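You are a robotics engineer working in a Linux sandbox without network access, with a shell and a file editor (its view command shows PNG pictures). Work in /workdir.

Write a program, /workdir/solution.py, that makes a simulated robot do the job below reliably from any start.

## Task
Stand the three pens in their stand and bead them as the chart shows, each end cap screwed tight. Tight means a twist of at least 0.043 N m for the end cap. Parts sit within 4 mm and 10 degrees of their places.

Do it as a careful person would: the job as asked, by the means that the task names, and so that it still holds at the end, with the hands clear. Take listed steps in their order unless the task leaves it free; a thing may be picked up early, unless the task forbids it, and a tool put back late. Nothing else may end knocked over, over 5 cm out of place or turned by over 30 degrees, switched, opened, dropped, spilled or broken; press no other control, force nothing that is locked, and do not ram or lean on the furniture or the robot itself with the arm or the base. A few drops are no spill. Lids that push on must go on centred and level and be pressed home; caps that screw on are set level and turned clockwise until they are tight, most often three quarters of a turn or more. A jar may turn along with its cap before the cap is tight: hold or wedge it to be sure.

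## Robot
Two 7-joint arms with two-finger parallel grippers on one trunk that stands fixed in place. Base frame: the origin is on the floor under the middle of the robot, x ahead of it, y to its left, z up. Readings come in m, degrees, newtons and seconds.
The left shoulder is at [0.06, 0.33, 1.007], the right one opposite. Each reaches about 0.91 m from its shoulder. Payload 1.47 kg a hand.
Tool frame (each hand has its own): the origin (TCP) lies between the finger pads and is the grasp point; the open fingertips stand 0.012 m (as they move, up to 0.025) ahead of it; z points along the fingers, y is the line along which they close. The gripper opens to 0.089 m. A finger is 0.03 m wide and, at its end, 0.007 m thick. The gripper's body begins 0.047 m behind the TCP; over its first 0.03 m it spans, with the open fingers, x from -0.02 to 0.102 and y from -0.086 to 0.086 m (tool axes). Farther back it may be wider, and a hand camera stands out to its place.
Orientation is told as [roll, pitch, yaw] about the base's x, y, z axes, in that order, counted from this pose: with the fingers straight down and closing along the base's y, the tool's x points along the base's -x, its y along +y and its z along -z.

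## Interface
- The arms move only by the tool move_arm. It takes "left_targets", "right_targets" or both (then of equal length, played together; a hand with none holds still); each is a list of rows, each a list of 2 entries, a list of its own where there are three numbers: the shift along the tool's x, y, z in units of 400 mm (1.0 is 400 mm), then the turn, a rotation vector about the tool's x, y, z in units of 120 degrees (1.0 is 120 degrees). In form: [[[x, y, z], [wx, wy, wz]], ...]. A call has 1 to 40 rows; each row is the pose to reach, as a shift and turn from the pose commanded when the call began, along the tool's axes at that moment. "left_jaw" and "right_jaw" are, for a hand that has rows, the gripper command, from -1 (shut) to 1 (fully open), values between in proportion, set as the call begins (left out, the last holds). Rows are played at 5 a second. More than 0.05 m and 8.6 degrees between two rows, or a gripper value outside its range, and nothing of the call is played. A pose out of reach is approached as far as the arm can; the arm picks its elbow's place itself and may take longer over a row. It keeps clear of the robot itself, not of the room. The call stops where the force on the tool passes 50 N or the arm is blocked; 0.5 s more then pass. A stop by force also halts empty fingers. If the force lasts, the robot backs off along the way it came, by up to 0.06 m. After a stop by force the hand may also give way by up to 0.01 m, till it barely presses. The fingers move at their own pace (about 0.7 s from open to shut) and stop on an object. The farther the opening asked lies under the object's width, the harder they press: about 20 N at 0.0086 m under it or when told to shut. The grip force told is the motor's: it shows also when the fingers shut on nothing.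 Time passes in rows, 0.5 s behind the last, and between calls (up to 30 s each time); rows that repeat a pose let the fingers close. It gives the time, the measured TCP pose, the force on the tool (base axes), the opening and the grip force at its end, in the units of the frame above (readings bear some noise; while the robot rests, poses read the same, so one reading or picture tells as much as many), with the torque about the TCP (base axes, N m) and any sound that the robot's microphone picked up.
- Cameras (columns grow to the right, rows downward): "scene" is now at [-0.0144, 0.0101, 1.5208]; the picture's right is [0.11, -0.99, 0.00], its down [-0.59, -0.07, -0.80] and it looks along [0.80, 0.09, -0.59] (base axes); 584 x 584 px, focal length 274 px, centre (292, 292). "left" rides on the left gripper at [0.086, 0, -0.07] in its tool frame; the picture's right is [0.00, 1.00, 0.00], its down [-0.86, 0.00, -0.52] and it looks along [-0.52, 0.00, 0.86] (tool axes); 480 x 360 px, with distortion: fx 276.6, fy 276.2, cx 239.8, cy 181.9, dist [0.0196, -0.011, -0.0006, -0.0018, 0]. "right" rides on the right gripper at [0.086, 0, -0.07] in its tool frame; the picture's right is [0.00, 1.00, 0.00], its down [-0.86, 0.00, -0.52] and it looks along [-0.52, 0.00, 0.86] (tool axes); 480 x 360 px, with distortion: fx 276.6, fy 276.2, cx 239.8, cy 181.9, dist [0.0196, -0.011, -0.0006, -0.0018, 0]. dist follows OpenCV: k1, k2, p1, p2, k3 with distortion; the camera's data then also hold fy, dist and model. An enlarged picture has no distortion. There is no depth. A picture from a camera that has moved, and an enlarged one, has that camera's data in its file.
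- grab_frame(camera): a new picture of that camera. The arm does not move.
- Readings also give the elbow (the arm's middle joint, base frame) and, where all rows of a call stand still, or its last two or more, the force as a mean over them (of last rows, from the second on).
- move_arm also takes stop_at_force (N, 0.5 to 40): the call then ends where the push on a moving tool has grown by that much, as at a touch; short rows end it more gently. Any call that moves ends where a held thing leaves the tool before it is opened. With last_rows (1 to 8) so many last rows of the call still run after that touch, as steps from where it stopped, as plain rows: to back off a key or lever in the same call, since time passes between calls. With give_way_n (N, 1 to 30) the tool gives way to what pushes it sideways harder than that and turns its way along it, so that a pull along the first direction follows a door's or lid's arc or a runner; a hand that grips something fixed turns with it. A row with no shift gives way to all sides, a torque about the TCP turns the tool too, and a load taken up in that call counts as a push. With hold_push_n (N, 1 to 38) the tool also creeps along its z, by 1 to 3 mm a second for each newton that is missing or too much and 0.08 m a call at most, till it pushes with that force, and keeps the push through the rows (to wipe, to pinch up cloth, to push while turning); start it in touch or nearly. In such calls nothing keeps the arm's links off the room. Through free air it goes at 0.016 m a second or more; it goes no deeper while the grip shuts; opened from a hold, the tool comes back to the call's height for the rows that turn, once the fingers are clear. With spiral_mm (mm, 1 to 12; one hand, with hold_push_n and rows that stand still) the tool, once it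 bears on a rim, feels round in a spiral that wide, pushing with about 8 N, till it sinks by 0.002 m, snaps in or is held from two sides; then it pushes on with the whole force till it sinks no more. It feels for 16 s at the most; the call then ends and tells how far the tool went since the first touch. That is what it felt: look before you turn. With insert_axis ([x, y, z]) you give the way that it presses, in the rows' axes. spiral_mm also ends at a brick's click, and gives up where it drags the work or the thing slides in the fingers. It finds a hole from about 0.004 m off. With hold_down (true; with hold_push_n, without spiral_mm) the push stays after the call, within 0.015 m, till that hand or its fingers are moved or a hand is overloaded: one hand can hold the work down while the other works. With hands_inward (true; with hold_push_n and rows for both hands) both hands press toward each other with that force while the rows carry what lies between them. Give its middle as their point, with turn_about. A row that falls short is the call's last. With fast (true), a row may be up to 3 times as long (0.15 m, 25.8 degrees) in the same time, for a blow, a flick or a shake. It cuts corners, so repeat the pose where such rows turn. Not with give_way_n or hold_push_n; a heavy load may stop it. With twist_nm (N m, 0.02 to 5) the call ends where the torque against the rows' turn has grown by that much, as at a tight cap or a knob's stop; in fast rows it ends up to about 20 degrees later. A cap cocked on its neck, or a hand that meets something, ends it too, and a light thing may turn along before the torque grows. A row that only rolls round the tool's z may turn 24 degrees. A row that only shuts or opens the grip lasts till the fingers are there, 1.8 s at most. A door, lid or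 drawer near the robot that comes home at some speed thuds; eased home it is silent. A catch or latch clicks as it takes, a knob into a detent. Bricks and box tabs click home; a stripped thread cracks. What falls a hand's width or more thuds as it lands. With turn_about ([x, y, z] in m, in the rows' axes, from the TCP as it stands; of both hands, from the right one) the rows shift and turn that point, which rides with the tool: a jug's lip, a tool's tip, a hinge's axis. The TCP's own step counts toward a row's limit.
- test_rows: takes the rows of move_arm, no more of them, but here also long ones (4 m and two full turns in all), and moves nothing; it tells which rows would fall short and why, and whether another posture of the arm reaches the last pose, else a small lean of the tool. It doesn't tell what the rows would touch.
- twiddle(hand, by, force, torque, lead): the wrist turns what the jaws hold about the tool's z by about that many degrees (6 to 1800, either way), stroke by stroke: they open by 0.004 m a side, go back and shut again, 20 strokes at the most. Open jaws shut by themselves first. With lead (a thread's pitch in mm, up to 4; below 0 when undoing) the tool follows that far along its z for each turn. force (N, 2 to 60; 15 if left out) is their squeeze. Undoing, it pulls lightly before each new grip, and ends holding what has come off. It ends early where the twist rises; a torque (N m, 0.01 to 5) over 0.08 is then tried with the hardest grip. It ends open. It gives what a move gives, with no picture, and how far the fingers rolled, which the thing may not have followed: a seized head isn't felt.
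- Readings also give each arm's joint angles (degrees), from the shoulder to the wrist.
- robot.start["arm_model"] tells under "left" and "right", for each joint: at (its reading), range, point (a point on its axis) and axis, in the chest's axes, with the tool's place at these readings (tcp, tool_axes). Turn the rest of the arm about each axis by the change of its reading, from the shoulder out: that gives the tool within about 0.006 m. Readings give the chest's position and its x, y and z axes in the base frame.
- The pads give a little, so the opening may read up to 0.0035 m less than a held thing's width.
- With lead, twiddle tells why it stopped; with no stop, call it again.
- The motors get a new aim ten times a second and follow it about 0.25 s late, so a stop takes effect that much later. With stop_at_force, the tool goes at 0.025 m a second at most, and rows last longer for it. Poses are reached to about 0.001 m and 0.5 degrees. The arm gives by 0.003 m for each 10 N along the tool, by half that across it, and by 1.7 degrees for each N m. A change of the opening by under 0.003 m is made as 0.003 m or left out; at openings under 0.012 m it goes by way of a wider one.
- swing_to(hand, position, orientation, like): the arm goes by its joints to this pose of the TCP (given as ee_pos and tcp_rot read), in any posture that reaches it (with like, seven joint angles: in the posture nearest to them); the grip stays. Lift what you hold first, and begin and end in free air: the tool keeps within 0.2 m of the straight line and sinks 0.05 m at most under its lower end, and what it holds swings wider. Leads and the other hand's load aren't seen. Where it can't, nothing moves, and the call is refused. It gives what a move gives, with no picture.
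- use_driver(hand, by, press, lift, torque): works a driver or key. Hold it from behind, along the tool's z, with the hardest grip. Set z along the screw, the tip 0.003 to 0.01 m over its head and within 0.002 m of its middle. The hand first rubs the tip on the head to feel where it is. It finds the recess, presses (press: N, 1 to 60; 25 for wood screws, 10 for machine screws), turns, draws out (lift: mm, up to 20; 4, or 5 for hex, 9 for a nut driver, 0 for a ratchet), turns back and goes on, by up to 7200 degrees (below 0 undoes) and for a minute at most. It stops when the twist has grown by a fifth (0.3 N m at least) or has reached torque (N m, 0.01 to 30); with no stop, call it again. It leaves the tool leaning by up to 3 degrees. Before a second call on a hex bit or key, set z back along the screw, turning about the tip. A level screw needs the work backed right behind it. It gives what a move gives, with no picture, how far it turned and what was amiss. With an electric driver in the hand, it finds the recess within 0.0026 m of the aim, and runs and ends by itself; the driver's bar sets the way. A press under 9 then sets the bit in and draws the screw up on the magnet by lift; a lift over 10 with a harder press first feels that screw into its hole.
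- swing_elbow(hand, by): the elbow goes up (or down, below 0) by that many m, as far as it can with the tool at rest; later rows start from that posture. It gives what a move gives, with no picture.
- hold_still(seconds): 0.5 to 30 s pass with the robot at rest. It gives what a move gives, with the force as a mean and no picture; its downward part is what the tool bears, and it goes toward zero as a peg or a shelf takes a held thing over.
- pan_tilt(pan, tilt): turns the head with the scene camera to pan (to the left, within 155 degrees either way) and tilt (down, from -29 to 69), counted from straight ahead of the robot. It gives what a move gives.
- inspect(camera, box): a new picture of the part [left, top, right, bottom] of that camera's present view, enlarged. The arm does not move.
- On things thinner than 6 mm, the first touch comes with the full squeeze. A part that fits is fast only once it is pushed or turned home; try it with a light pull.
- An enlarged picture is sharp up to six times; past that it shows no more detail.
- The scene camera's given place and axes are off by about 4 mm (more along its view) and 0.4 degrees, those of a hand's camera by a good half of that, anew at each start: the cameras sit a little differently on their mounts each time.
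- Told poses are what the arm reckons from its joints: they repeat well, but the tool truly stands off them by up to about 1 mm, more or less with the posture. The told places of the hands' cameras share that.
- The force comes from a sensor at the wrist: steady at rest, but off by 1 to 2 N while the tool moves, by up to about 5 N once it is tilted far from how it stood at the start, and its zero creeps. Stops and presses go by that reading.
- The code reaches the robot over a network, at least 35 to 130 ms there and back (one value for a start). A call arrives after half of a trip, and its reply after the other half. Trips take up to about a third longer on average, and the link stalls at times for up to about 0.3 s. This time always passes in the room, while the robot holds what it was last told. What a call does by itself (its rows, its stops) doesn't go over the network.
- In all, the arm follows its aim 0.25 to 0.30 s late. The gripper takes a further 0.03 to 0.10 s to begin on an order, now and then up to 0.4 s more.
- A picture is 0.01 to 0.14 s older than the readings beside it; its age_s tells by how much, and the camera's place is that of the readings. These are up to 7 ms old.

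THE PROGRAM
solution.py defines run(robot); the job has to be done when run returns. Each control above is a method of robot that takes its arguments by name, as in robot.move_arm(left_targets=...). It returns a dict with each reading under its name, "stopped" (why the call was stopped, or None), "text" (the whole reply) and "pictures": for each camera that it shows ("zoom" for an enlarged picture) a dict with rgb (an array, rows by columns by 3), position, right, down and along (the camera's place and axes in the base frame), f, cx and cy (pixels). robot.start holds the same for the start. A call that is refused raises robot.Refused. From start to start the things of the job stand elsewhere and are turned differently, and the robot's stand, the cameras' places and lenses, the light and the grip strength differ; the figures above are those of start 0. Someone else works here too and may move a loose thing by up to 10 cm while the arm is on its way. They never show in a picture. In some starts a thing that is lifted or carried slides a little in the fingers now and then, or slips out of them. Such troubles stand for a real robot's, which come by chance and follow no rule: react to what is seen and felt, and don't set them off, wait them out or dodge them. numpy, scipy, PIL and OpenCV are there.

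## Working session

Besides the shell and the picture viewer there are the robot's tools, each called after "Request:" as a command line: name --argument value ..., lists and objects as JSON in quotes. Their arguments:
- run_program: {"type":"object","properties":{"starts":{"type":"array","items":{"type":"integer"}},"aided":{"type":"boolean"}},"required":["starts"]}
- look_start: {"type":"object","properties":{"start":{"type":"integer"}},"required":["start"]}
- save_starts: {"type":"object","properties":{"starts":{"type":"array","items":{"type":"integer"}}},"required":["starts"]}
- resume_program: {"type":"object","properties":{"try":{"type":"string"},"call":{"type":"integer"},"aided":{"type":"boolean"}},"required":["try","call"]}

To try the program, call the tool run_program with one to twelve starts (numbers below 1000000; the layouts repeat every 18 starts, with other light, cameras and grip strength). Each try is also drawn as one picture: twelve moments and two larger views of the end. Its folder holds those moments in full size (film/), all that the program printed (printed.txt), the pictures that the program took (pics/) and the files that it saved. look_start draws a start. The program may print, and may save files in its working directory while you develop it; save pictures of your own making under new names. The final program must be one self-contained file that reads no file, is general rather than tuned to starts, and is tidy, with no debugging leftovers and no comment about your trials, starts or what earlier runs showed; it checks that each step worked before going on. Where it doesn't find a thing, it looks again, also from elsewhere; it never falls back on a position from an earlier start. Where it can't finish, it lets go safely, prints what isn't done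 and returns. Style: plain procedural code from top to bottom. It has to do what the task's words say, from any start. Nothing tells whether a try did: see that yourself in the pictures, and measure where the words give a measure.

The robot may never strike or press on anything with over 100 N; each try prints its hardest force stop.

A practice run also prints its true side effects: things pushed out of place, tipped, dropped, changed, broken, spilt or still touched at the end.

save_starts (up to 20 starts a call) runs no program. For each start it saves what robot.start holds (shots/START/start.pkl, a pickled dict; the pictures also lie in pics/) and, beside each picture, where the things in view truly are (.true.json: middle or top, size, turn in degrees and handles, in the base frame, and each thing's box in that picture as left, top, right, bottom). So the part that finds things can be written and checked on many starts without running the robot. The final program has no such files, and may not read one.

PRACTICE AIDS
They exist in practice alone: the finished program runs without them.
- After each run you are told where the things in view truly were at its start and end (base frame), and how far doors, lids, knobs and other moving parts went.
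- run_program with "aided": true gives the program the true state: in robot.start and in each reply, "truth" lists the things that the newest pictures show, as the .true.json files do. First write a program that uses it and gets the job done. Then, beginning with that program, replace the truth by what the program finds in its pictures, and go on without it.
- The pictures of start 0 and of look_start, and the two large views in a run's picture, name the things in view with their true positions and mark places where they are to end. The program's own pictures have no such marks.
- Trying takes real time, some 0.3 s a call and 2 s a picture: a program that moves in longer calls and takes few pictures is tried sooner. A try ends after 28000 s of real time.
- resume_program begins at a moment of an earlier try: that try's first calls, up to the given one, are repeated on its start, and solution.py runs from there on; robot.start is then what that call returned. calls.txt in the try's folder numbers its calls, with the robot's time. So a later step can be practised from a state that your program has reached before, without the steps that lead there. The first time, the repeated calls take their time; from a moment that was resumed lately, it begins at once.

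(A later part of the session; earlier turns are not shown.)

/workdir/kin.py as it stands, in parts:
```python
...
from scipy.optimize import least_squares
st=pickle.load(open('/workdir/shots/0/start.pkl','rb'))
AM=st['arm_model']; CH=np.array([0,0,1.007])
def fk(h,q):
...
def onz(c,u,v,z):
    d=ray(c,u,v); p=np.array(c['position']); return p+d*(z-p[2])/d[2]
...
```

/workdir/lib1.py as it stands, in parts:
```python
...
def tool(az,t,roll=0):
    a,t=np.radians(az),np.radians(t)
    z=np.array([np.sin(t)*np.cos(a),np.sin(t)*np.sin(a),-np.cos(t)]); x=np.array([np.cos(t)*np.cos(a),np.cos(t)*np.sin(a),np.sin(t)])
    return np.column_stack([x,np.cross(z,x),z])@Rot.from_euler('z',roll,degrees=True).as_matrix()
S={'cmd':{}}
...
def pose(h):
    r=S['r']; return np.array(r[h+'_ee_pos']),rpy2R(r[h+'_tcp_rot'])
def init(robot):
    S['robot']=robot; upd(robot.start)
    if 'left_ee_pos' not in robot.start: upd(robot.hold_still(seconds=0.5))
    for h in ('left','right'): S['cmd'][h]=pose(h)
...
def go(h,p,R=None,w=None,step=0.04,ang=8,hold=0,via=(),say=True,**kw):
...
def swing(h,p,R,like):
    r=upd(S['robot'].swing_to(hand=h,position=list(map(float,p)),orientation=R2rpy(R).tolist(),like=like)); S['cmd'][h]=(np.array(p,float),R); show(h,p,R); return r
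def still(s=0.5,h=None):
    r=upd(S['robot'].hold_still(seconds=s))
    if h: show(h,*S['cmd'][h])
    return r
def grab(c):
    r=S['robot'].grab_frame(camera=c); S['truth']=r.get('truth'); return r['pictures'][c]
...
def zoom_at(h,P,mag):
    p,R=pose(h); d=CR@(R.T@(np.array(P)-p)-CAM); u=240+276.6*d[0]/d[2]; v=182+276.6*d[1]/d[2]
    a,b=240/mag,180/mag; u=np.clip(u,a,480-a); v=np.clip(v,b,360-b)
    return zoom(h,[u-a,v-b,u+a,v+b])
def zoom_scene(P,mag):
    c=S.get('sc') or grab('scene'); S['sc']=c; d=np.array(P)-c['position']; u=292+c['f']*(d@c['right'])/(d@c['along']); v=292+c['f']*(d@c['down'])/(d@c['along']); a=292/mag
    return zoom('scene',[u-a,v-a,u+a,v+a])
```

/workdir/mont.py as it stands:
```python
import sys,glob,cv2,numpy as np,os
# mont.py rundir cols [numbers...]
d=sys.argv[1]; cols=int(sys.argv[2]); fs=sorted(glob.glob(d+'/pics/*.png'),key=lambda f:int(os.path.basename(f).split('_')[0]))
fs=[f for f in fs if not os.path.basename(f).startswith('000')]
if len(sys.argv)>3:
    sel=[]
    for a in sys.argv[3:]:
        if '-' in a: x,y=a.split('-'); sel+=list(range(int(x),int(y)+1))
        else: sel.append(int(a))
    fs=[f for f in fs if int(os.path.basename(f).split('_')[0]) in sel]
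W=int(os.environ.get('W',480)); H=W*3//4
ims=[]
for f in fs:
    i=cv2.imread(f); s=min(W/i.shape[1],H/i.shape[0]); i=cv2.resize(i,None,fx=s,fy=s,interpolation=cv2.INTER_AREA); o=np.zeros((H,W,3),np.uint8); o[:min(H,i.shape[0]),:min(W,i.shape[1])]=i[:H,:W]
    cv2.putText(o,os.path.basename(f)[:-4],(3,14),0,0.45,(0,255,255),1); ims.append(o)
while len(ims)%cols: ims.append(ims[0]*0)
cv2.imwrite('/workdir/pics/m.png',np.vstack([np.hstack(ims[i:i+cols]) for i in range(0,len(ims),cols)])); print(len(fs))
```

```bash
cd /workdir; head -12 runs/004_start0/printed.txt | cut -c1-330; python3 mont.py runs/004_start0 4
```

```text
4.1 left [0.5998 0.2999 1.0001] err [-0.2 -0.1  0.1] mm [ 0.  -0.2  0.2] deg F [0.1, -0.1, -0.2] M [0.0, 0.0, 0.01] w 0.0887 0.2 q [-12  -8  12 143 -19  -3  20]  
7.9 right [ 0.6001 -0.1799  0.9996] err [ 0.1  0.1 -0.4] mm [0.1 0.  0.1] deg F [0.5, 0.8, -1.1] M [-0.15, -0.09, -0.04] w 0.0887 0.0 q [ 34  -4 -22 139 -18  -2  16]  
9.0 right [ 0.6001 -0.18    0.9998] err [ 0.1  0.  -0.2] mm [ 0. -0.  0.] deg F [0.5, 0.7, -1.2] M [-0.14, -0.1, -0.04] w 0.0887 0.2 q [ 34  -4 -22 139 -18  -2  16]  
12.4 left [0.7902 0.1414 0.8509] err [ 0.2 -0.6  0.9] mm [ 0.1 -0.2  0.1] deg F [0.2, -0.3, -0.5] M [0.01, -0.02, 0.01] w 0.0296 0.0 q [-11  50  27  85 -86   8  66]  
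13.4 left [0.7902 0.1415 0.8509] err [ 0.2 -0.5  0.9] mm [ 0.1 -0.2  0.1] deg F [0.3, -0.2, -0.3] M [0.01, 0.01, 0.01] w 0.0296 0.0 q [-11  50  27  85 -86   8  66]  
14.5 left [0.7902 0.1415 0.8509] err [ 0.2 -0.5  0.9] mm [ 0.1 -0.2  0.1] deg F [0.3, -0.1, -0.4] M [-0.01, 0.0, 0.0] w 0.0296 0.1 q [-11  50  27  85 -86   8  66]  
17.7 left [0.7004 0.3616 0.8506] err [ 0.4 -0.4  0.6] mm [ 0.1 -0.1 -0.2] deg F [0.3, -0.1, -0.2] M [0.0, 0.02, 0.01] w 0.0597 0.1 q [ -38   35   31  106 -127    4  107]  
18.8 left [0.6997 0.3615 0.8495] err [-0.3 -0.5 -0.5] mm [ 0.1 -0.1 -0.2] deg F [0.3, -0.2, -0.2] M [0.01, 0.03, 0.03] w 0.0597 0.0 q [ -38   35   32  106 -128    4  107]  
20.9 left [0.6602 0.1727 0.8203] err [ 0.2 -0.3  0.3] mm [-0.1 -0.1  0.1] deg F [0.2, 0.1, -0.3] M [-0.03, -0.01, -0.02] w 0.0 16.4 q [ -30   38   42  112 -134   14  110]  
21.9 left [0.6599 0.1725 0.8204] err [-0.1 -0.5  0.4] mm [-0.2 -0.1  0.1] deg F [0.1, -0.2, -0.2] M [0.01, 0.0, 0.01] w 0.0 16.3 q [ -30   38   42  112 -134   14  110]  
23.7 left [0.6194 0.1205 0.9792] err [-0.6  0.5 -0.8] mm [0.1 0.1 0.1] deg F [0.4, -0.2, -0.3] M [0.01, 0.02, 0.02] w 0.0 16.2 q [-24   8  46 123 -74  20  84]  
25.8 right [ 0.6066 -0.1133  0.9993] err [ -13.4 -103.3   -0.7] mm [-19.7  20.3 -32.6] deg F [0.1, 1.5, -1.3] M [-0.1, -0.15, -0.09] w 0.0887 0.0 q [120 -30 -96 140   5 -22 -33] stopped in row 5 (right hand): the arm was blocked (forearm on something outside); the commanded pose is now the measured one {'the right forearm leant 
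13
```

View /workdir/pics/m.png

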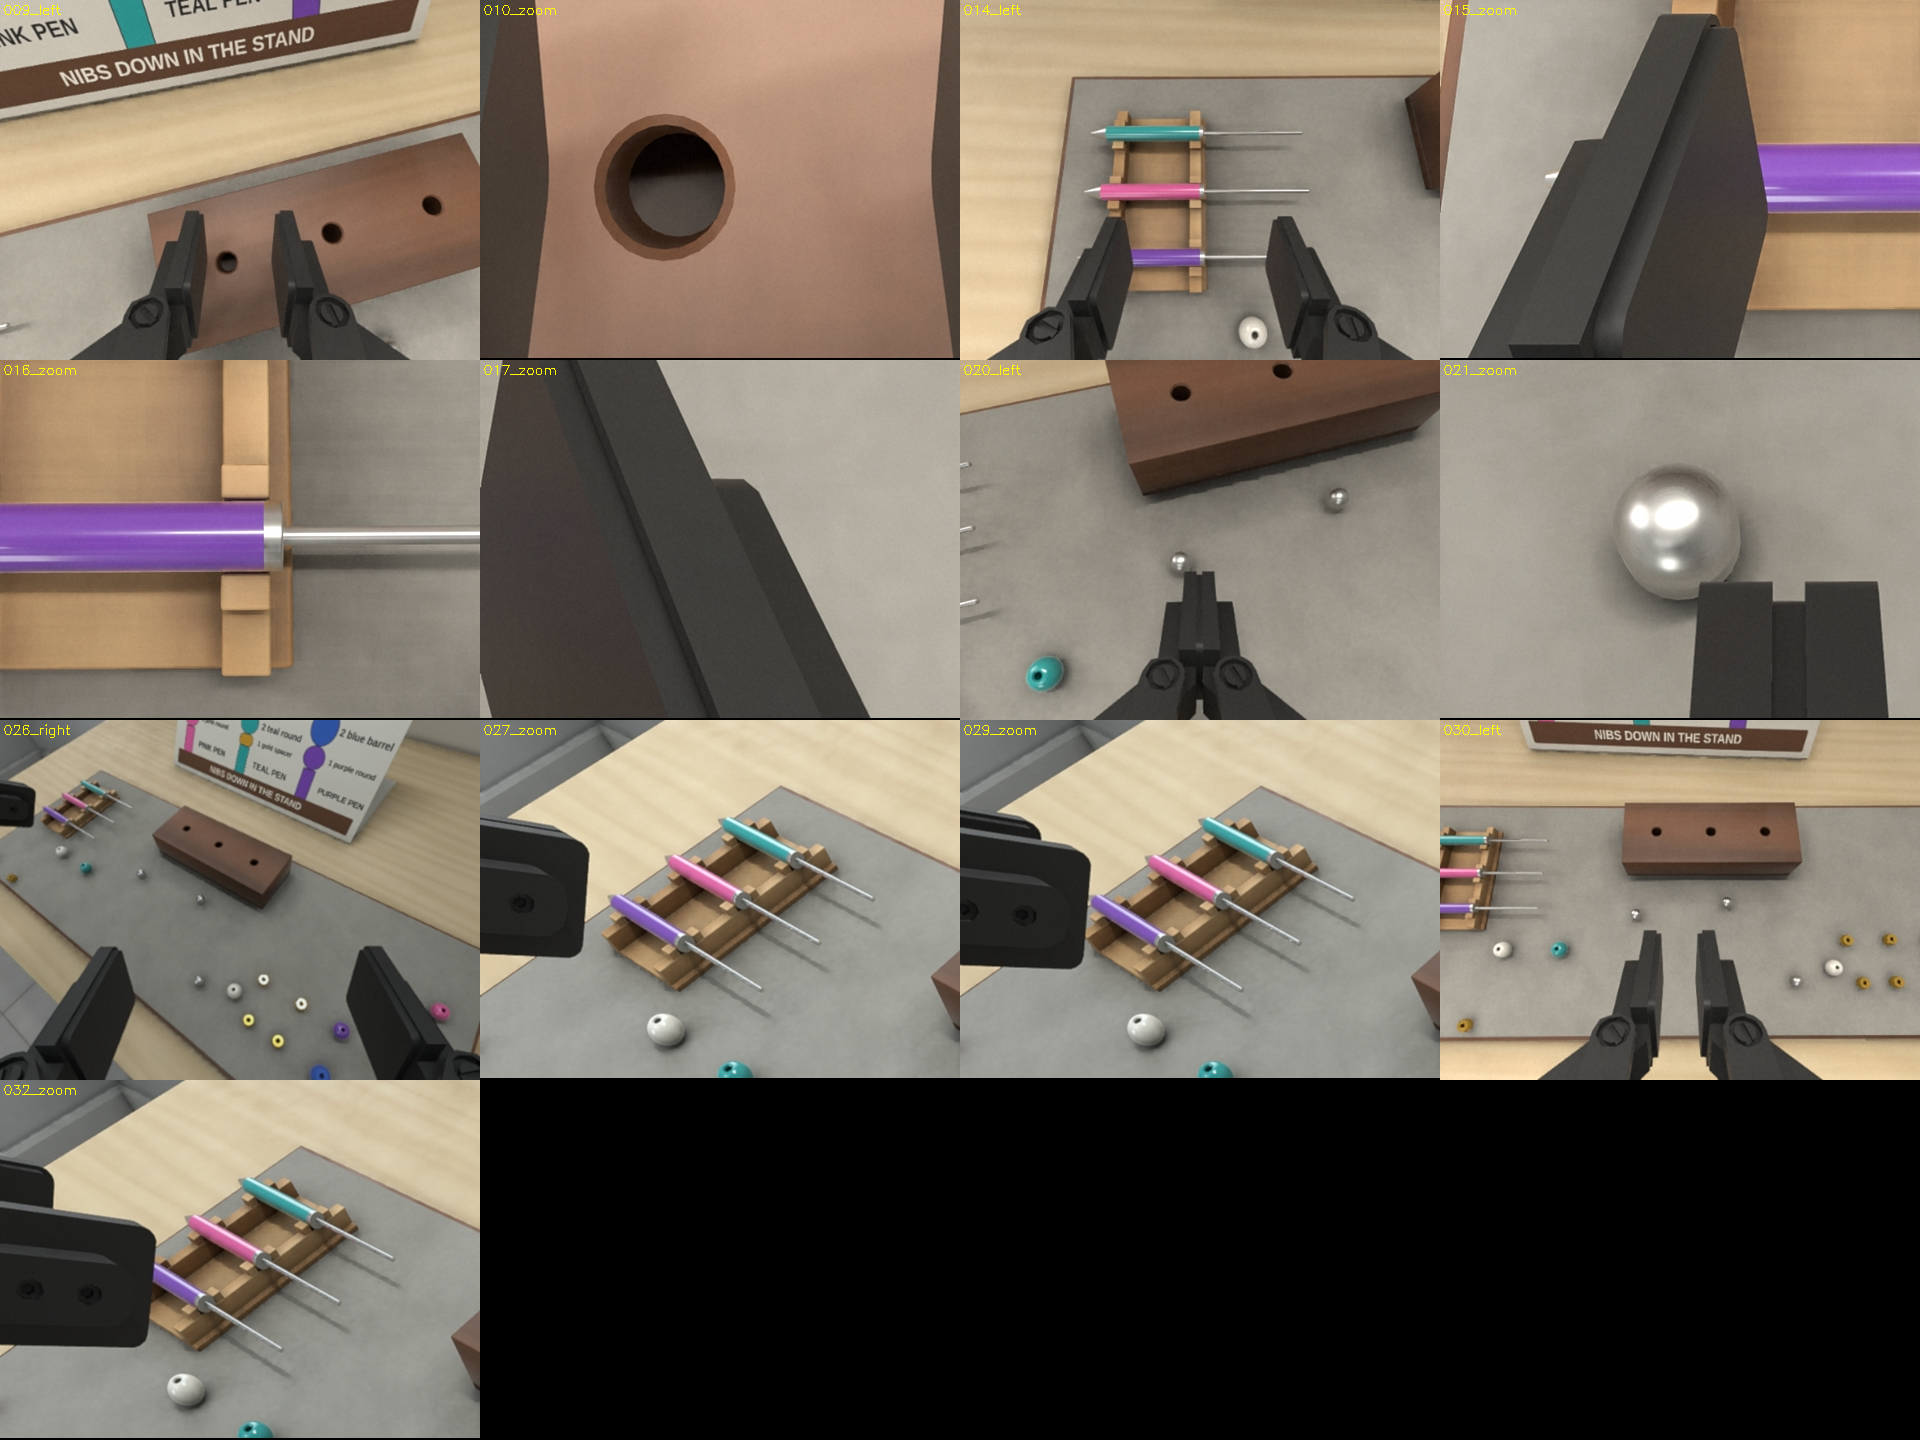

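```bash
cd /workdir; python3 - <<'E'
from kin import *
import cv2
c=json.load(open('runs/004_start0/pics/014_left.json'))
im=cv2.imread('runs/004_start0/pics/014_left.png')
cv2.imwrite('pics/a.png',cv2.resize(im[100:220,110:360],None,fx=5,fy=5,interpolation=cv2.INTER_CUBIC))
for n,u,v,z in [('nib',124,191,.771),('barrel end',141,191,.771),('barrel top',239,191,.771),('collar',243,191,.771),('tip',349,191,.771),('rail',231,175,.771),('rail',242,175,.771),('rail2',152,175,.771),('rail2',163,175,.771)]: print(n,onz(c,u,v,z).round(4))
for q in ([120,-30,-96,140,5,-22,-33],[73.9,-25.9,-44.9,119.3,-18.5,80.1,-145.1],[140,-2,-121,134,7,-2,-9]): print(fk('right',q)[2][[2,3,4,6]].round(3).tolist())
E
cat >> lib1.py <<'E'
from scipy.optimize import least_squares
AM=pickle.load(open('/workdir/shots/0/start.pkl','rb'))['arm_model'] if False else None
CH=np.array([0,0,1.007])
def fk(h,q):
    m=AM[h]; R=np.eye(3); t=np.zeros(3); pts=[]
    for a,p,ax,qq in zip(m['at'],m['point'],m['axis'],q):
        p=np.array(p); ax=np.array(ax)/np.linalg.norm(ax)
        pts.append(R@p+t+CH)
        Ri=cv2.Rodrigues(ax*np.radians(qq-a))[0]
        t=R@(p-Ri@p)+t; R=R@Ri
    return R@np.array(m['tcp'])+t+CH, R@np.array(m['tool_axes']).T, np.array(pts)
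def ik(h,p,R,q7=0):
    rg=np.array(AM[h]['range']); s=1 if h=='right' else -1
    q0=np.array([s*np.degrees(np.arctan2(p[1]+0.33*s,p[0]-0.06)),30,0,100,0,10,q7])
    W=np.array([.02,.001,.02,.001,.005,.001,.001])
    def f(q):
        P,Rr,_=fk(h,q)
        return np.r_[(P-p)*1000,Rot.from_matrix(Rr@R.T).as_rotvec()*300,(q-q0)*W]
    s=least_squares(f,q0,bounds=(rg[:,0]+2,rg[:,1]-2))
    return s.x,np.linalg.norm(s.fun[:6])
def sw(h,p,R,q7=0):
    q,e=ik(h,np.array(p,float),R,q7); print('ik',q.round(),round(e,2)); return swing(h,p,R,q.tolist())
def truth(name):
    return [t for t in (S.get('truth') or []) if t['name']==name]
E
python3 - <<'E'
import pickle
am=pickle.load(open('/workdir/shots/0/start.pkl','rb'))['arm_model']
s=open('/workdir/lib1.py').read().replace("AM=pickle.load(open('/workdir/shots/0/start.pkl','rb'))['arm_model'] if False else None","AM="+repr(am))
open('/workdir/lib1.py','w').write(s)
E
cat lib1.py > solution.py; cat >> solution.py <<'E'
def run(robot):
    t0=time.time()
    init(robot)
    sw('right',[0.62,-0.20,1.0],tool(13,47))
    b=np.radians(15); z=np.array([np.sin(b),0,-np.cos(b)]); x=np.array([0,-1,0.]); R=np.column_stack([x,np.cross(z,x),z])
    G=np.array([0.753,0.388,0.7713]); p=G-0.018*z
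    sw('left',p-0.08*z,R,-90)
    go('left',p-0.03*z,w=0.024); grab('left')
    go('left',p,step=0.01,stop_at_force=5); grab('left')
    go('left',None,w=0.0,hold=2); grab('left'); print(truth('pink pen'))
    go('left',p+[0,0,0.12],step=0.02); grab('left'); print(truth('pink pen'))
    R=tool(-14,85); H=np.array([0.798,0.142,0.792])
    R=tool(-14,90)
    p=H-0.018*R[:,2]+[0,0,0.0515+0.005]
    sw('left',p+[0,0,0.06],R)
    go('left',p,step=0.02); grab('left'); print(truth('pink pen')); zoom_at('left',H,6); zoom_scene(H+[0,0,0.05],5)
    go('left',p-[0,0,0.035],step=0.003,stop_at_force=5); grab('left'); print(truth('pink pen')); zoom_scene(H+[0,0,0.05],5)
    go('left',None,w=0.025,hold=2); grab('left'); print(truth('pink pen'))
    go('left',S['cmd']['left'][0]-0.05*R[:,2]); grab('left'); print(truth('pink pen')); zoom_scene(H+[0,0,0.05],5)
    print('real',time.time()-t0)
E
```

```text
nib [0.7544 0.444  0.771 ]
barrel end [0.7543 0.432  0.771 ]
barrel top [0.7541 0.3629 0.771 ]
collar [0.754  0.3601 0.771 ]
tip [0.7537 0.2854 0.771 ]
rail [0.7659 0.3686 0.771 ]
rail [0.7658 0.3607 0.771 ]
rail2 [0.7661 0.4252 0.771 ]
rail2 [0.7661 0.4173 0.771 ]
[[0.133, -0.457, 1.261], [0.181, -0.435, 1.258], [0.381, -0.226, 1.059], [0.499, -0.192, 1.067]]
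[[0.024, -0.453, 1.271], [0.069, -0.431, 1.287], [0.369, -0.249, 1.301], [0.432, -0.205, 1.204]]
[[0.068, -0.337, 1.3], [0.117, -0.32, 1.299], [0.396, -0.218, 1.111], [0.515, -0.187, 1.1]]
```

Request:
run_program --starts '[0]' --aided true

```text
start 0: the program ran to its end; ended at 24 s after 24 calls; force stops 0; side effects: none; picture: runs/005_start0/film.png
truly, at the start (base frame, m): pen stand middle [0.798, 0.082, 0.771], turned -90.0 degrees; pink pen middle [0.753, 0.362, 0.771], turned 0.0 degrees; pink round bead middle [0.753, -0.263, 0.758], turned 171.0 degrees; gold spacer bead middle [0.58, 0.356, 0.754], turned -146.0 degrees; white cube bead middle [0.621, -0.233, 0.757], turned -90.0 degrees; gold spacer bead middle [0.623, -0.092, 0.754], turned 70.0 degrees; pink round bead middle [0.58, 0.432, 0.758], turned 97.0 degrees; teal pen middle [0.797, 0.362, 0.771], turned 0.0 degrees; gold spacer bead middle [0.672, -0.081, 0.754], turned -6.0 degrees; teal round bead middle [0.662, 0.261, 0.758], turned 120.0 degrees; yellow cube bead middle [0.673, -0.233, 0.757], turned -90.0 degrees; white round bead middle [0.64, -0.059, 0.758], turned -6.0 degrees; gold spacer bead middle [0.673, -0.133, 0.754], turned -90.0 degrees; purple pen middle [0.709, 0.362, 0.771], turned 0.0 degrees; purple round bead middle [0.673, -0.183, 0.758], turned -90.0 degrees; blue barrel bead middle [0.621, -0.183, 0.762], turned -90.0 degrees
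truly, at the end (base frame, m): pen stand middle [0.8, 0.081, 0.771], turned -90.0 degrees; pink pen middle [0.8, 0.146, 0.833], turned -48.0 degrees; pink round bead middle [0.753, -0.264, 0.758], turned 171.0 degrees; white cube bead middle [0.622, -0.233, 0.757], turned -90.0 degrees; gold spacer bead middle [0.624, -0.092, 0.754], turned 70.0 degrees; teal pen middle [0.8, 0.362, 0.771], turned 0.0 degrees; gold spacer bead middle [0.673, -0.081, 0.754], turned -6.0 degrees; yellow cube bead middle [0.674, -0.233, 0.757], turned -90.0 degrees; white round bead middle [0.641, -0.059, 0.758], turned -6.0 degrees; gold spacer bead middle [0.674, -0.133, 0.754], turned -90.0 degrees; purple pen middle [0.712, 0.362, 0.771], turned 0.0 degrees; purple round bead middle [0.674, -0.183, 0.758], turned -90.0 degrees; blue barrel bead middle [0.622, -0.183, 0.762], turned -90.0 degrees; white round bead middle [0.665, 0.327, 0.758], turned 101.0 degrees; gold spacer bead middle [0.625, -0.131, 0.754], turned 75.0 degrees; end cap middle [0.721, 0.06, 0.757], turned -103.0 degrees
[0.2, -0.1, -0.5] M [0.0, 0.02, 0.0] w 0.0109 19.9 q [ -7  36   2  82   0  48 -95]  
[{'name': 'pink pen', 'centre': [0.752, 0.362, 0.892], 'size': [0.011, 0.011, 0.155], 'yaw': 179.0, 'tilt': 90, 'foot_top_z': [0.886, 0.897]}]
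ik [ 14.  60.   0.  95.   1. -65.  -0.] 0.0
solution.py:84: UserWarning: Gimbal lock detected. Setting third angle to zero since it is not possible to uniquely determine all angles.
  q,e=ik(h,np.array(p,float),R,q7); print('ik',q.round(),round(e,2)); return swing(h,p,R,q.tolist())
16.9 left [0.7804 0.1458 0.9082] err [-0.1 -0.6 -0.3] mm [-0.  0. -0.] deg F [0.5, -0.3, -0.2] M [-0.02, 0.01, 0.02] w 0.0109 19.9 q [ 56  91 -73  98  14 -58  70]  
18.3 left [0.781  0.1464 0.8483] err [ 0.5  0.  -0.2] mm [-0.  0.  0.] deg F [0.4, -0.6, -0.4] M [-0.03, -0.04, 0.06] w 0.0109 19.5 q [ 55  99 -70  92  23 -57  67]  
[{'name': 'pink pen', 'centre': [0.798, 0.142, 0.874], 'size': [0.011, 0.011, 0.155], 'yaw': -32.0, 'tilt': 0, 'foot_top_z': [0.796, 0.951]}]
20.9 left [0.7829 0.1501 0.8443] err [ 2.4  3.7 30.8] mm [ 0.4 -1.1  0.4] deg F [1.7, -1.6, -0.9] M [-0.07, -0.12, 0.07] w 0.0109 19.9 q [ 54 100 -70  90  26 -56  65] stopped in row 9 (left hand): the arm was blocked (hand on something outside); the commanded pose is now the measured one {'the left wrist leant on something, up to 57 N': '', 'hardest press of base, trunk or arm so far': '56 N', 'stops so far': 1, 'stopped in row 9 (left hand)': 'the arm was blocked (hand on something outside); the commanded pose is now the measured one'}
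[{'name': 'pink pen', 'centre': [0.8, 0.146, 0.87], 'size': [0.011, 0.011, 0.155], 'yaw': -32.0, 'tilt': 1, 'foot_top_z': [0.792, 0.947]}]
22.4 left [0.783  0.1501 0.8443] err [0.1 0.  0. ] mm [ 0.1 -0.1  0.1] deg F [0.3, -0.3, -0.1] M [-0.03, -0.01, 0.02] w 0.0248 0.2 q [ 54 100 -70  90  26 -57  64]  {'the left wrist leant on something, up to 24 N': '', 'hardest press of base, trunk or arm so far': '56 N', 'stops so far': 1}
[{'name': 'pink pen', 'centre': [0.8, 0.146, 0.833], 'size': [0.011, 0.011, 0.155], 'yaw': -48.0, 'tilt': 0, 'foot_top_z': [0.756, 0.911]}]
23.6 left [0.7343 0.1625 0.8438] err [-0.1  0.3 -0.5] mm [0.  0.  0.1] deg F [0.8, -0.1, -0.5] M [-0.04, -0.06, -0.01] w 0.0248 0.1 q [ 60  98 -67 104  26 -64  66]  {'hardest press of base, trunk or arm so far': '56 N', 'stops so far': 1}
[{'name': 'pink pen', 'centre': [0.8, 0.146, 0.833], 'size': [0.011, 0.011, 0.155], 'yaw': -48.0, 'tilt': 0, 'foot_top_z': [0.756, 0.911]}]
real 27.982398748397827
```

```bash
cd /workdir; d=$(ls -d runs/*|tail -1); cut -c1-330 $d/printed.txt; python3 mont.py $d 4
```

```text
ik [ 13.  -1.  -0. 136.  -1.  -2.   1.] 0.0
3.6 right [ 0.6195 -0.2003  0.9999] err [-0.5 -0.3 -0.1] mm [0.  0.  0.1] deg F [0.6, 0.7, -1.4] M [-0.14, -0.12, -0.04] w 0.0887 0.1 q [ 25  -1 -12 136  -3  -2   2]  
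ik [ -5.  34.  -0.  91.   2.  40. -97.] 0.0
5.9 left [0.7274 0.3884 0.8656] err [-0.2  0.4 -0.4] mm [-0.1 -0.   0.1] deg F [0.2, -0.3, 0.3] M [0.04, 0.05, 0.01] w 0.0887 0.0 q [ -6  34   1  91   1  40 -96]  
7.5 left [0.7405 0.3884 0.8181] err [-0.1  0.4  0.4] mm [-0.1 -0.  -0. ] deg F [0.1, -0.2, -0.3] M [0.02, 0.0, 0.0] w 0.0236 0.1 q [ -6  41   1  88   1  36 -96]  
9.3 left [0.7484 0.388  0.7891] err [0.1 0.  0.4] mm [-0.1 -0.  -0. ] deg F [0.4, -0.3, -0.1] M [0.03, 0.05, 0.0] w 0.0236 0.0 q [ -6  45   1  86   1  34 -96]  
10.8 left [0.7481 0.388  0.7886] err [-0.2  0.  -0.1] mm [-0.1 -0.  -0. ] deg F [0.3, -0.4, -0.4] M [0.04, 0.03, 0.01] w 0.0109 20.1 q [ -6  45   1  86   1  34 -96]  
[{'name': 'pink pen', 'centre': [0.753, 0.362, 0.772], 'size': [0.011, 0.011, 0.155], 'yaw': 180.0, 'tilt': 90, 'foot_top_z': [0.766, 0.777]}]
12.7 left [0.748  0.3879 0.9088] err [-0.3 -0.1  0.1] mm [-0.1 -0.  -0. ] deg F [0.2, -0.1, -0.5] M [0.0, 0.02, 0.0] w 0.0109 19.9 q [ -7  36   2  82   0  48 -95]  
[{'name': 'pink pen', 'centre': [0.752, 0.362, 0.892], 'size': [0.011, 0.011, 0.155], 'yaw': 179.0, 'tilt': 90, 'foot_top_z': [0.886, 0.897]}]
ik [ 14.  60.   0.  95.   1. -65.  -0.] 0.0
solution.py:84: UserWarning: Gimbal lock detected. Setting third angle to zero since it is not possible to uniquely determine all angles.
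  q,e=ik(h,np.array(p,float),R,q7); print('ik',q.round(),round(e,2)); return swing(h,p,R,q.tolist())
16.9 left [0.7804 0.1458 0.9082] err [-0.1 -0.6 -0.3] mm [-0.  0. -0.] deg F [0.5, -0.3, -0.2] M [-0.02, 0.01, 0.02] w 0.0109 19.9 q [ 56  91 -73  98  14 -58  70]  
18.3 left [0.781  0.1464 0.8483] err [ 0.5  0.  -0.2] mm [-0.  0.  0.] deg F [0.4, -0.6, -0.4] M [-0.03, -0.04, 0.06] w 0.0109 19.5 q [ 55  99 -70  92  23 -57  67]  
[{'name': 'pink pen', 'centre': [0.798, 0.142, 0.874], 'size': [0.011, 0.011, 0.155], 'yaw': -32.0, 'tilt': 0, 'foot_top_z': [0.796, 0.951]}]
20.9 left [0.7829 0.1501 0.8443] err [ 2.4  3.7 30.8] mm [ 0.4 -1.1  0.4] deg F [1.7, -1.6, -0.9] M [-0.07, -0.12, 0.07] w 0.0109 19.9 q [ 54 100 -70  90  26 -56  65] stopped in row 9 (left hand): the arm was blocked (hand on something outside); the commanded pose is now the measured one {'the left wrist leant on something, up t
[{'name': 'pink pen', 'centre': [0.8, 0.146, 0.87], 'size': [0.011, 0.011, 0.155], 'yaw': -32.0, 'tilt': 1, 'foot_top_z': [0.792, 0.947]}]
22.4 left [0.783  0.1501 0.8443] err [0.1 0.  0. ] mm [ 0.1 -0.1  0.1] deg F [0.3, -0.3, -0.1] M [-0.03, -0.01, 0.02] w 0.0248 0.2 q [ 54 100 -70  90  26 -57  64]  {'the left wrist leant on something, up to 24 N': '', 'hardest press of base, trunk or arm so far': '56 N', 'stops so far': 1}
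[{'name': 'pink pen', 'centre': [0.8, 0.146, 0.833], 'size': [0.011, 0.011, 0.155], 'yaw': -48.0, 'tilt': 0, 'foot_top_z': [0.756, 0.911]}]
23.6 left [0.7343 0.1625 0.8438] err [-0.1  0.3 -0.5] mm [0.  0.  0.1] deg F [0.8, -0.1, -0.5] M [-0.04, -0.06, -0.01] w 0.0248 0.1 q [ 60  98 -67 104  26 -64  66]  {'hardest press of base, trunk or arm so far': '56 N', 'stops so far': 1}
[{'name': 'pink pen', 'centre': [0.8, 0.146, 0.833], 'size': [0.011, 0.011, 0.155], 'yaw': -48.0, 'tilt': 0, 'foot_top_z': [0.756, 0.911]}]
real 27.982398748397827
13
```

View /workdir/pics/m.png

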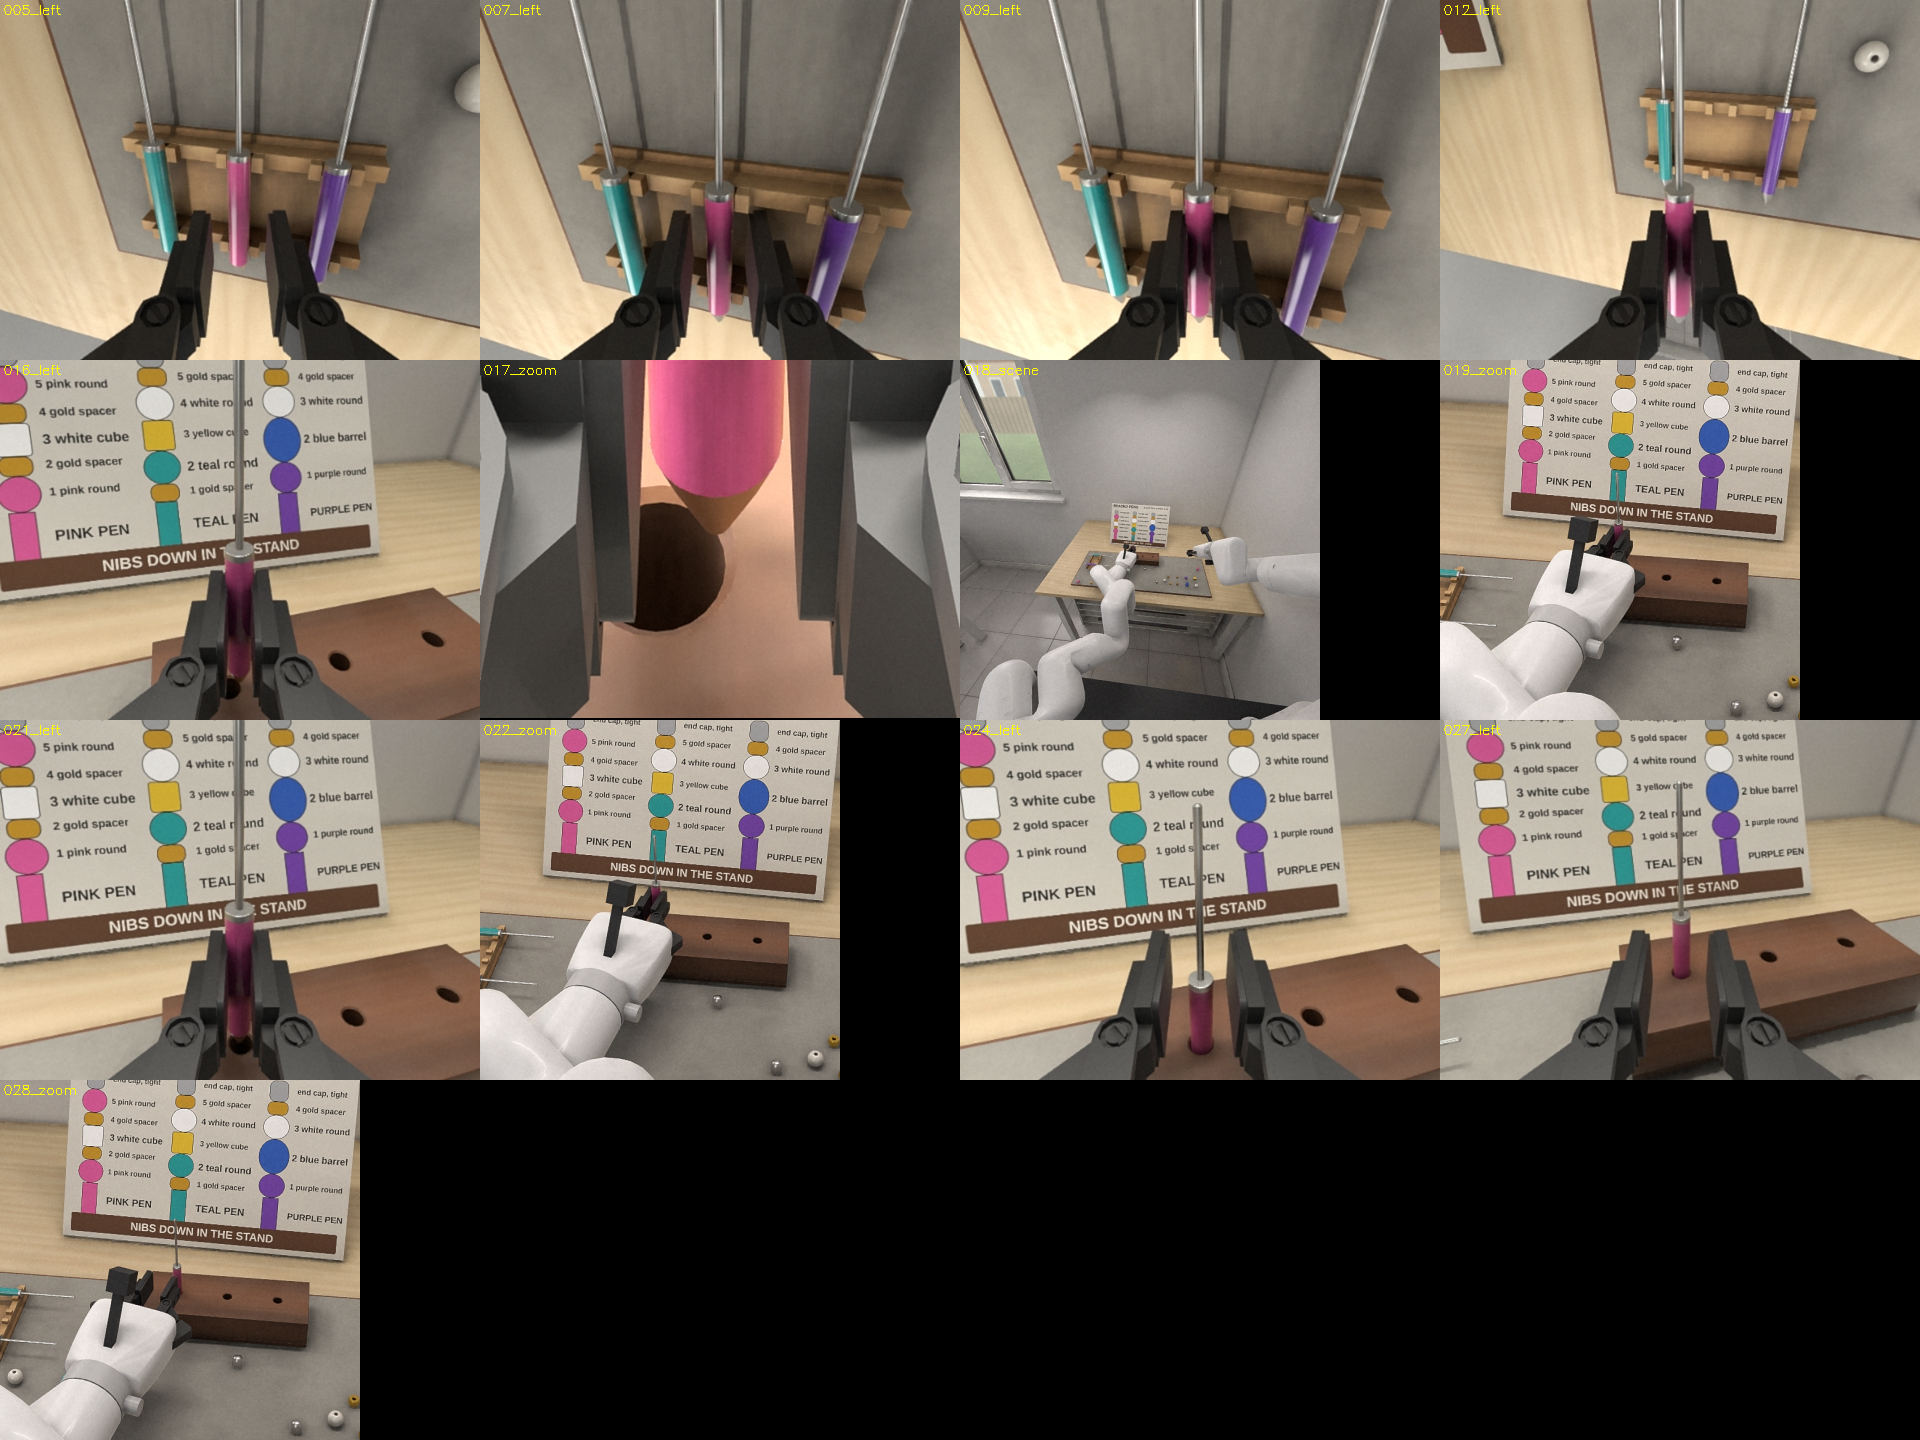

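```bash
cd /workdir; python3 - <<'E'
from kin import *
print(fk('left',[54,100,-70,90,26,-56,65])[2].round(3))
E
cat lib1.py > solution.py; cat >> solution.py <<'E'
T=46.8
UP=np.array([0,0,1.])
CORNER=np.array([-0.015,0,0.025])
def at(P,R,g): return np.array(P)-R@g
def run(robot):
    t0=time.time()
    init(robot)
    sw('right',[0.62,-0.20,1.0],tool(13,47))
    b=np.radians(12); z=np.array([np.sin(b),0,-np.cos(b)]); x=np.array([0,-1,0.]); R=np.column_stack([x,np.cross(z,x),z])@Rot.from_euler('y',-20,degrees=True).as_matrix()
    g=np.array([0,0,0.021]); p=at([0.753,0.388,0.7713],R,g)
    sw('left',p-0.08*z,R,-90)
    go('left',p-0.03*z,w=0.022)
    go('left',p-[0,0,0.006],step=0.003,stop_at_force=3)
    go('left',p)
    go('left',None,w=0.0,hold=2); grab('left'); print(truth('pink pen'))
    go('left',p+[0,0,0.12],step=0.02)
    H=np.array([0.798,0.142,0.792])
    R=tool(-14,70)
    p=at(H+[0,0,0.0515+0.004],R,g)
    sw('left',p+[0,0,0.05],R)
    go('left',p,step=0.02); grab('left'); print(truth('pink pen'),truth('pen stand')); zoom_at('left',H,6)
    go('left',p-[0,0,0.026],step=0.003,stop_at_force=5); grab('left'); print(truth('pink pen'))
    go('left',None,w=0.025,hold=2)
    go('left',S['cmd']['left'][0]-0.05*R[:,2]); grab('left'); print(truth('pink pen'))
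    go('left',S['cmd']['left'][0]+[-0.05,0.05,0.05])
    R=tool(0,T); B=np.array([0.58,0.356,0.75])
    sw('left',at(B+0.06*UP,R,CORNER),R)
    go('left',at(B+0.025*UP,R,CORNER),w=0.028); zoom_at('left',B,3)
    go('left',at(B-0.003*UP,R,CORNER),step=0.003,stop_at_force=2); still(0.5,'left'); print('corner',pose('left')[0]+pose('left')[1]@CORNER)
    go('left',at(B+0.0*UP,R,CORNER),hold=1)
    go('left',None,w=0.0,hold=2); zoom_at('left',B,6); print(truth('gold spacer bead'))
    go('left',at(B+0.1*UP,R,CORNER)); zoom_at('left',B+0.1*UP,6); print(truth('gold spacer bead'))
    R=tool(-14,T); Tp=np.array([0.798,0.142,0.911]); f=np.array([np.cos(np.radians(-14)),np.sin(np.radians(-14)),0])
    sw('left',at(Tp+0.03*UP-0.03*f,R,CORNER),R)
    go('left',at(Tp+0.004*UP-0.015*f,R,CORNER),hold=2); grab('left'); zoom_at('left',Tp-0.007*f,6); print(truth('gold spacer bead'),truth('pink pen'))
    go('left',at(Tp+0.004*UP,R,CORNER),hold=2); zoom_at('left',Tp,6);zoom_at('left',Tp,12); print(truth('gold spacer bead'),truth('pink pen'))
    for d in ([0.0003,0,0],[0.0003,0,0],[0,0.0003,0],[0,0.0003,0],[-0.0003,0,0],[-0.0003,0,0],[0,-0.0003,0],[0,-0.0003,0]):
        go('left',S['cmd']['left'][0]+d,hold=1)
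    print('real',time.time()-t0)
E
```

```text
[[0.06  0.33  1.007]
 [0.06  0.33  1.007]
 [0.23  0.097 0.956]
 [0.268 0.128 0.938]
 [0.561 0.272 0.81 ]
 [0.561 0.272 0.81 ]
 [0.639 0.182 0.843]]
```

Request:
run_program --starts '[0]' --aided true

```text
start 0: the program ran to its end; ended at 49 s after 43 calls; force stops 0; side effects: pen spacer gold is still touched; picture: runs/006_start0/film.png
truly, at the start (base frame, m): pen stand middle [0.798, 0.082, 0.771], turned -90.0 degrees; pink pen middle [0.753, 0.362, 0.771], turned 0.0 degrees; pink round bead middle [0.753, -0.263, 0.758], turned 171.0 degrees; gold spacer bead middle [0.58, 0.356, 0.754], turned -146.0 degrees; white cube bead middle [0.621, -0.233, 0.757], turned -90.0 degrees; gold spacer bead middle [0.623, -0.092, 0.754], turned 70.0 degrees; pink round bead middle [0.58, 0.432, 0.758], turned 97.0 degrees; teal pen middle [0.797, 0.362, 0.771], turned 0.0 degrees; gold spacer bead middle [0.672, -0.081, 0.754], turned -6.0 degrees; teal round bead middle [0.662, 0.261, 0.758], turned 120.0 degrees; yellow cube bead middle [0.673, -0.233, 0.757], turned -90.0 degrees; white round bead middle [0.64, -0.059, 0.758], turned -6.0 degrees; gold spacer bead middle [0.673, -0.133, 0.754], turned -90.0 degrees; purple pen middle [0.709, 0.362, 0.771], turned 0.0 degrees; purple round bead middle [0.673, -0.183, 0.758], turned -90.0 degrees; blue barrel bead middle [0.621, -0.183, 0.762], turned -90.0 degrees
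truly, at the end (base frame, m): pen stand middle [0.798, 0.079, 0.771], turned -90.0 degrees; pink pen middle [0.796, 0.144, 0.833], turned -23.0 degrees; pink round bead middle [0.753, -0.263, 0.758], turned 171.0 degrees; gold spacer bead middle [0.798, 0.142, 0.919], turned -159.0 degrees; white cube bead middle [0.621, -0.233, 0.757], turned -90.0 degrees; gold spacer bead middle [0.623, -0.092, 0.754], turned 70.0 degrees; teal pen middle [0.797, 0.362, 0.771], turned 0.0 degrees; gold spacer bead middle [0.672, -0.081, 0.754], turned -6.0 degrees; yellow cube bead middle [0.673, -0.233, 0.757], turned -90.0 degrees; white round bead middle [0.64, -0.059, 0.758], turned -6.0 degrees; gold spacer bead middle [0.673, -0.133, 0.754], turned -90.0 degrees; purple pen middle [0.709, 0.363, 0.771], turned 0.0 degrees; purple round bead middle [0.673, -0.183, 0.758], turned -90.0 degrees; blue barrel bead middle [0.621, -0.183, 0.762], turned -90.0 degrees; gold spacer bead middle [0.624, -0.131, 0.754], turned 75.0 degrees; end cap middle [0.704, 0.173, 0.757], turned -137.0 degrees
59]}] [{'name': 'pink pen', 'centre': [0.796, 0.144, 0.833], 'size': [0.011, 0.011, 0.155], 'yaw': -23.0, 'tilt': 2, 'foot_top_z': [0.756, 0.911]}]
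40.5 left [0.79   0.1441 0.9432] err [-0.3  0.2  0.2] mm [ 0.1 -0.1  0.1] deg F [0.1, -0.1, -0.5] M [-0.01, -0.03, 0.0] w 0.0133 19.7 q [14 35  0 96 -4  3  4]  
[{'name': 'gold spacer bead', 'centre': [0.798, 0.142, 0.919], 'size': [0.014, 0.013, 0.009], 'yaw': -159.0, 'tilt': 0, 'foot_top_z': [0.915, 0.924]}, {'name': 'gold spacer bead', 'centre': [0.623, -0.092, 0.754], 'size': [0.014, 0.013, 0.009], 'yaw': 70.0, 'tilt': 0, 'foot_top_z': [0.75, 0.759]}, {'name': 'gold spacer bead', 'centre': [0.672, -0.081, 0.754], 'size': [0.014, 0.013, 0.009], 'yaw': -6.0, 'tilt': 0, 'foot_top_z': [0.75, 0.759]}, {'name': 'gold spacer bead', 'centre': [0.673, -0.133, 0.754], 'size': [0.014, 0.013, 0.009], 'yaw': -90.0, 'tilt': 0, 'foot_top_z': [0.75, 0.759]}, {'name': 'gold spacer bead', 'centre': [0.624, -0.131, 0.754], 'size': [0.014, 0.013, 0.009], 'yaw': 75.0, 'tilt': 0, 'foot_top_z': [0.75, 0.759]}] [{'name': 'pink pen', 'centre': [0.796, 0.144, 0.833], 'size': [0.011, 0.011, 0.155], 'yaw': -23.0, 'tilt': 2, 'foot_top_z': [0.756, 0.911]}]
41.6 left [0.79   0.1441 0.9432] err [-0.6  0.2  0.2] mm [ 0.1 -0.1  0.1] deg F [0.0, -0.1, -0.5] M [-0.01, -0.03, 0.01] w 0.0133 20.1 q [14 35  0 96 -4  3  4]  
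42.6 left [0.791  0.144  0.9432] err [0.1 0.1 0.2] mm [ 0.1 -0.1  0.1] deg F [0.1, -0.3, -0.5] M [0.01, -0.03, 0.03] w 0.0133 19.9 q [14 35  0 95 -4  3  4]  
43.6 left [0.7909 0.144  0.9432] err [ 0.  -0.2  0.2] mm [ 0.1 -0.1  0.1] deg F [0.2, -0.2, -0.5] M [0.0, -0.02, 0.01] w 0.0133 20.3 q [14 35  0 95 -4  3  4]  
44.6 left [0.7909 0.144  0.9432] err [ 0.  -0.5  0.2] mm [ 0.1 -0.1  0.1] deg F [0.1, -0.3, -0.3] M [0.01, -0.01, 0.02] w 0.0133 19.7 q [14 35  0 95 -4  3  4]  
45.6 left [0.791  0.144  0.9432] err [ 0.4 -0.5  0.2] mm [ 0.1 -0.1  0.1] deg F [0.2, -0.3, -0.4] M [0.01, -0.02, 0.03] w 0.0133 19.4 q [14 35  0 95 -4  3  4]  
46.6 left [0.7898 0.1448 0.9433] err [-0.5  0.3  0.3] mm [ 0.1 -0.1  0.1] deg F [0.2, -0.4, -0.5] M [0.01, -0.02, 0.03] w 0.0133 20.7 q [14 34  0 96 -4  3  4]  
47.6 left [0.79   0.144  0.9433] err [-0.3 -0.2  0.3] mm [ 0.1 -0.1  0.1] deg F [0.3, -0.4, -0.4] M [0.02, 0.0, 0.03] w 0.0133 19.6 q [14 35  0 96 -4  3  4]  
48.6 left [0.79   0.144  0.9433] err [-0.3  0.1  0.3] mm [ 0.1 -0.1  0.1] deg F [0.4, -0.4, -0.3] M [0.02, 0.02, 0.03] w 0.0133 20.5 q [14 35  0 96 -4  3  4]  
real 40.29623818397522
```

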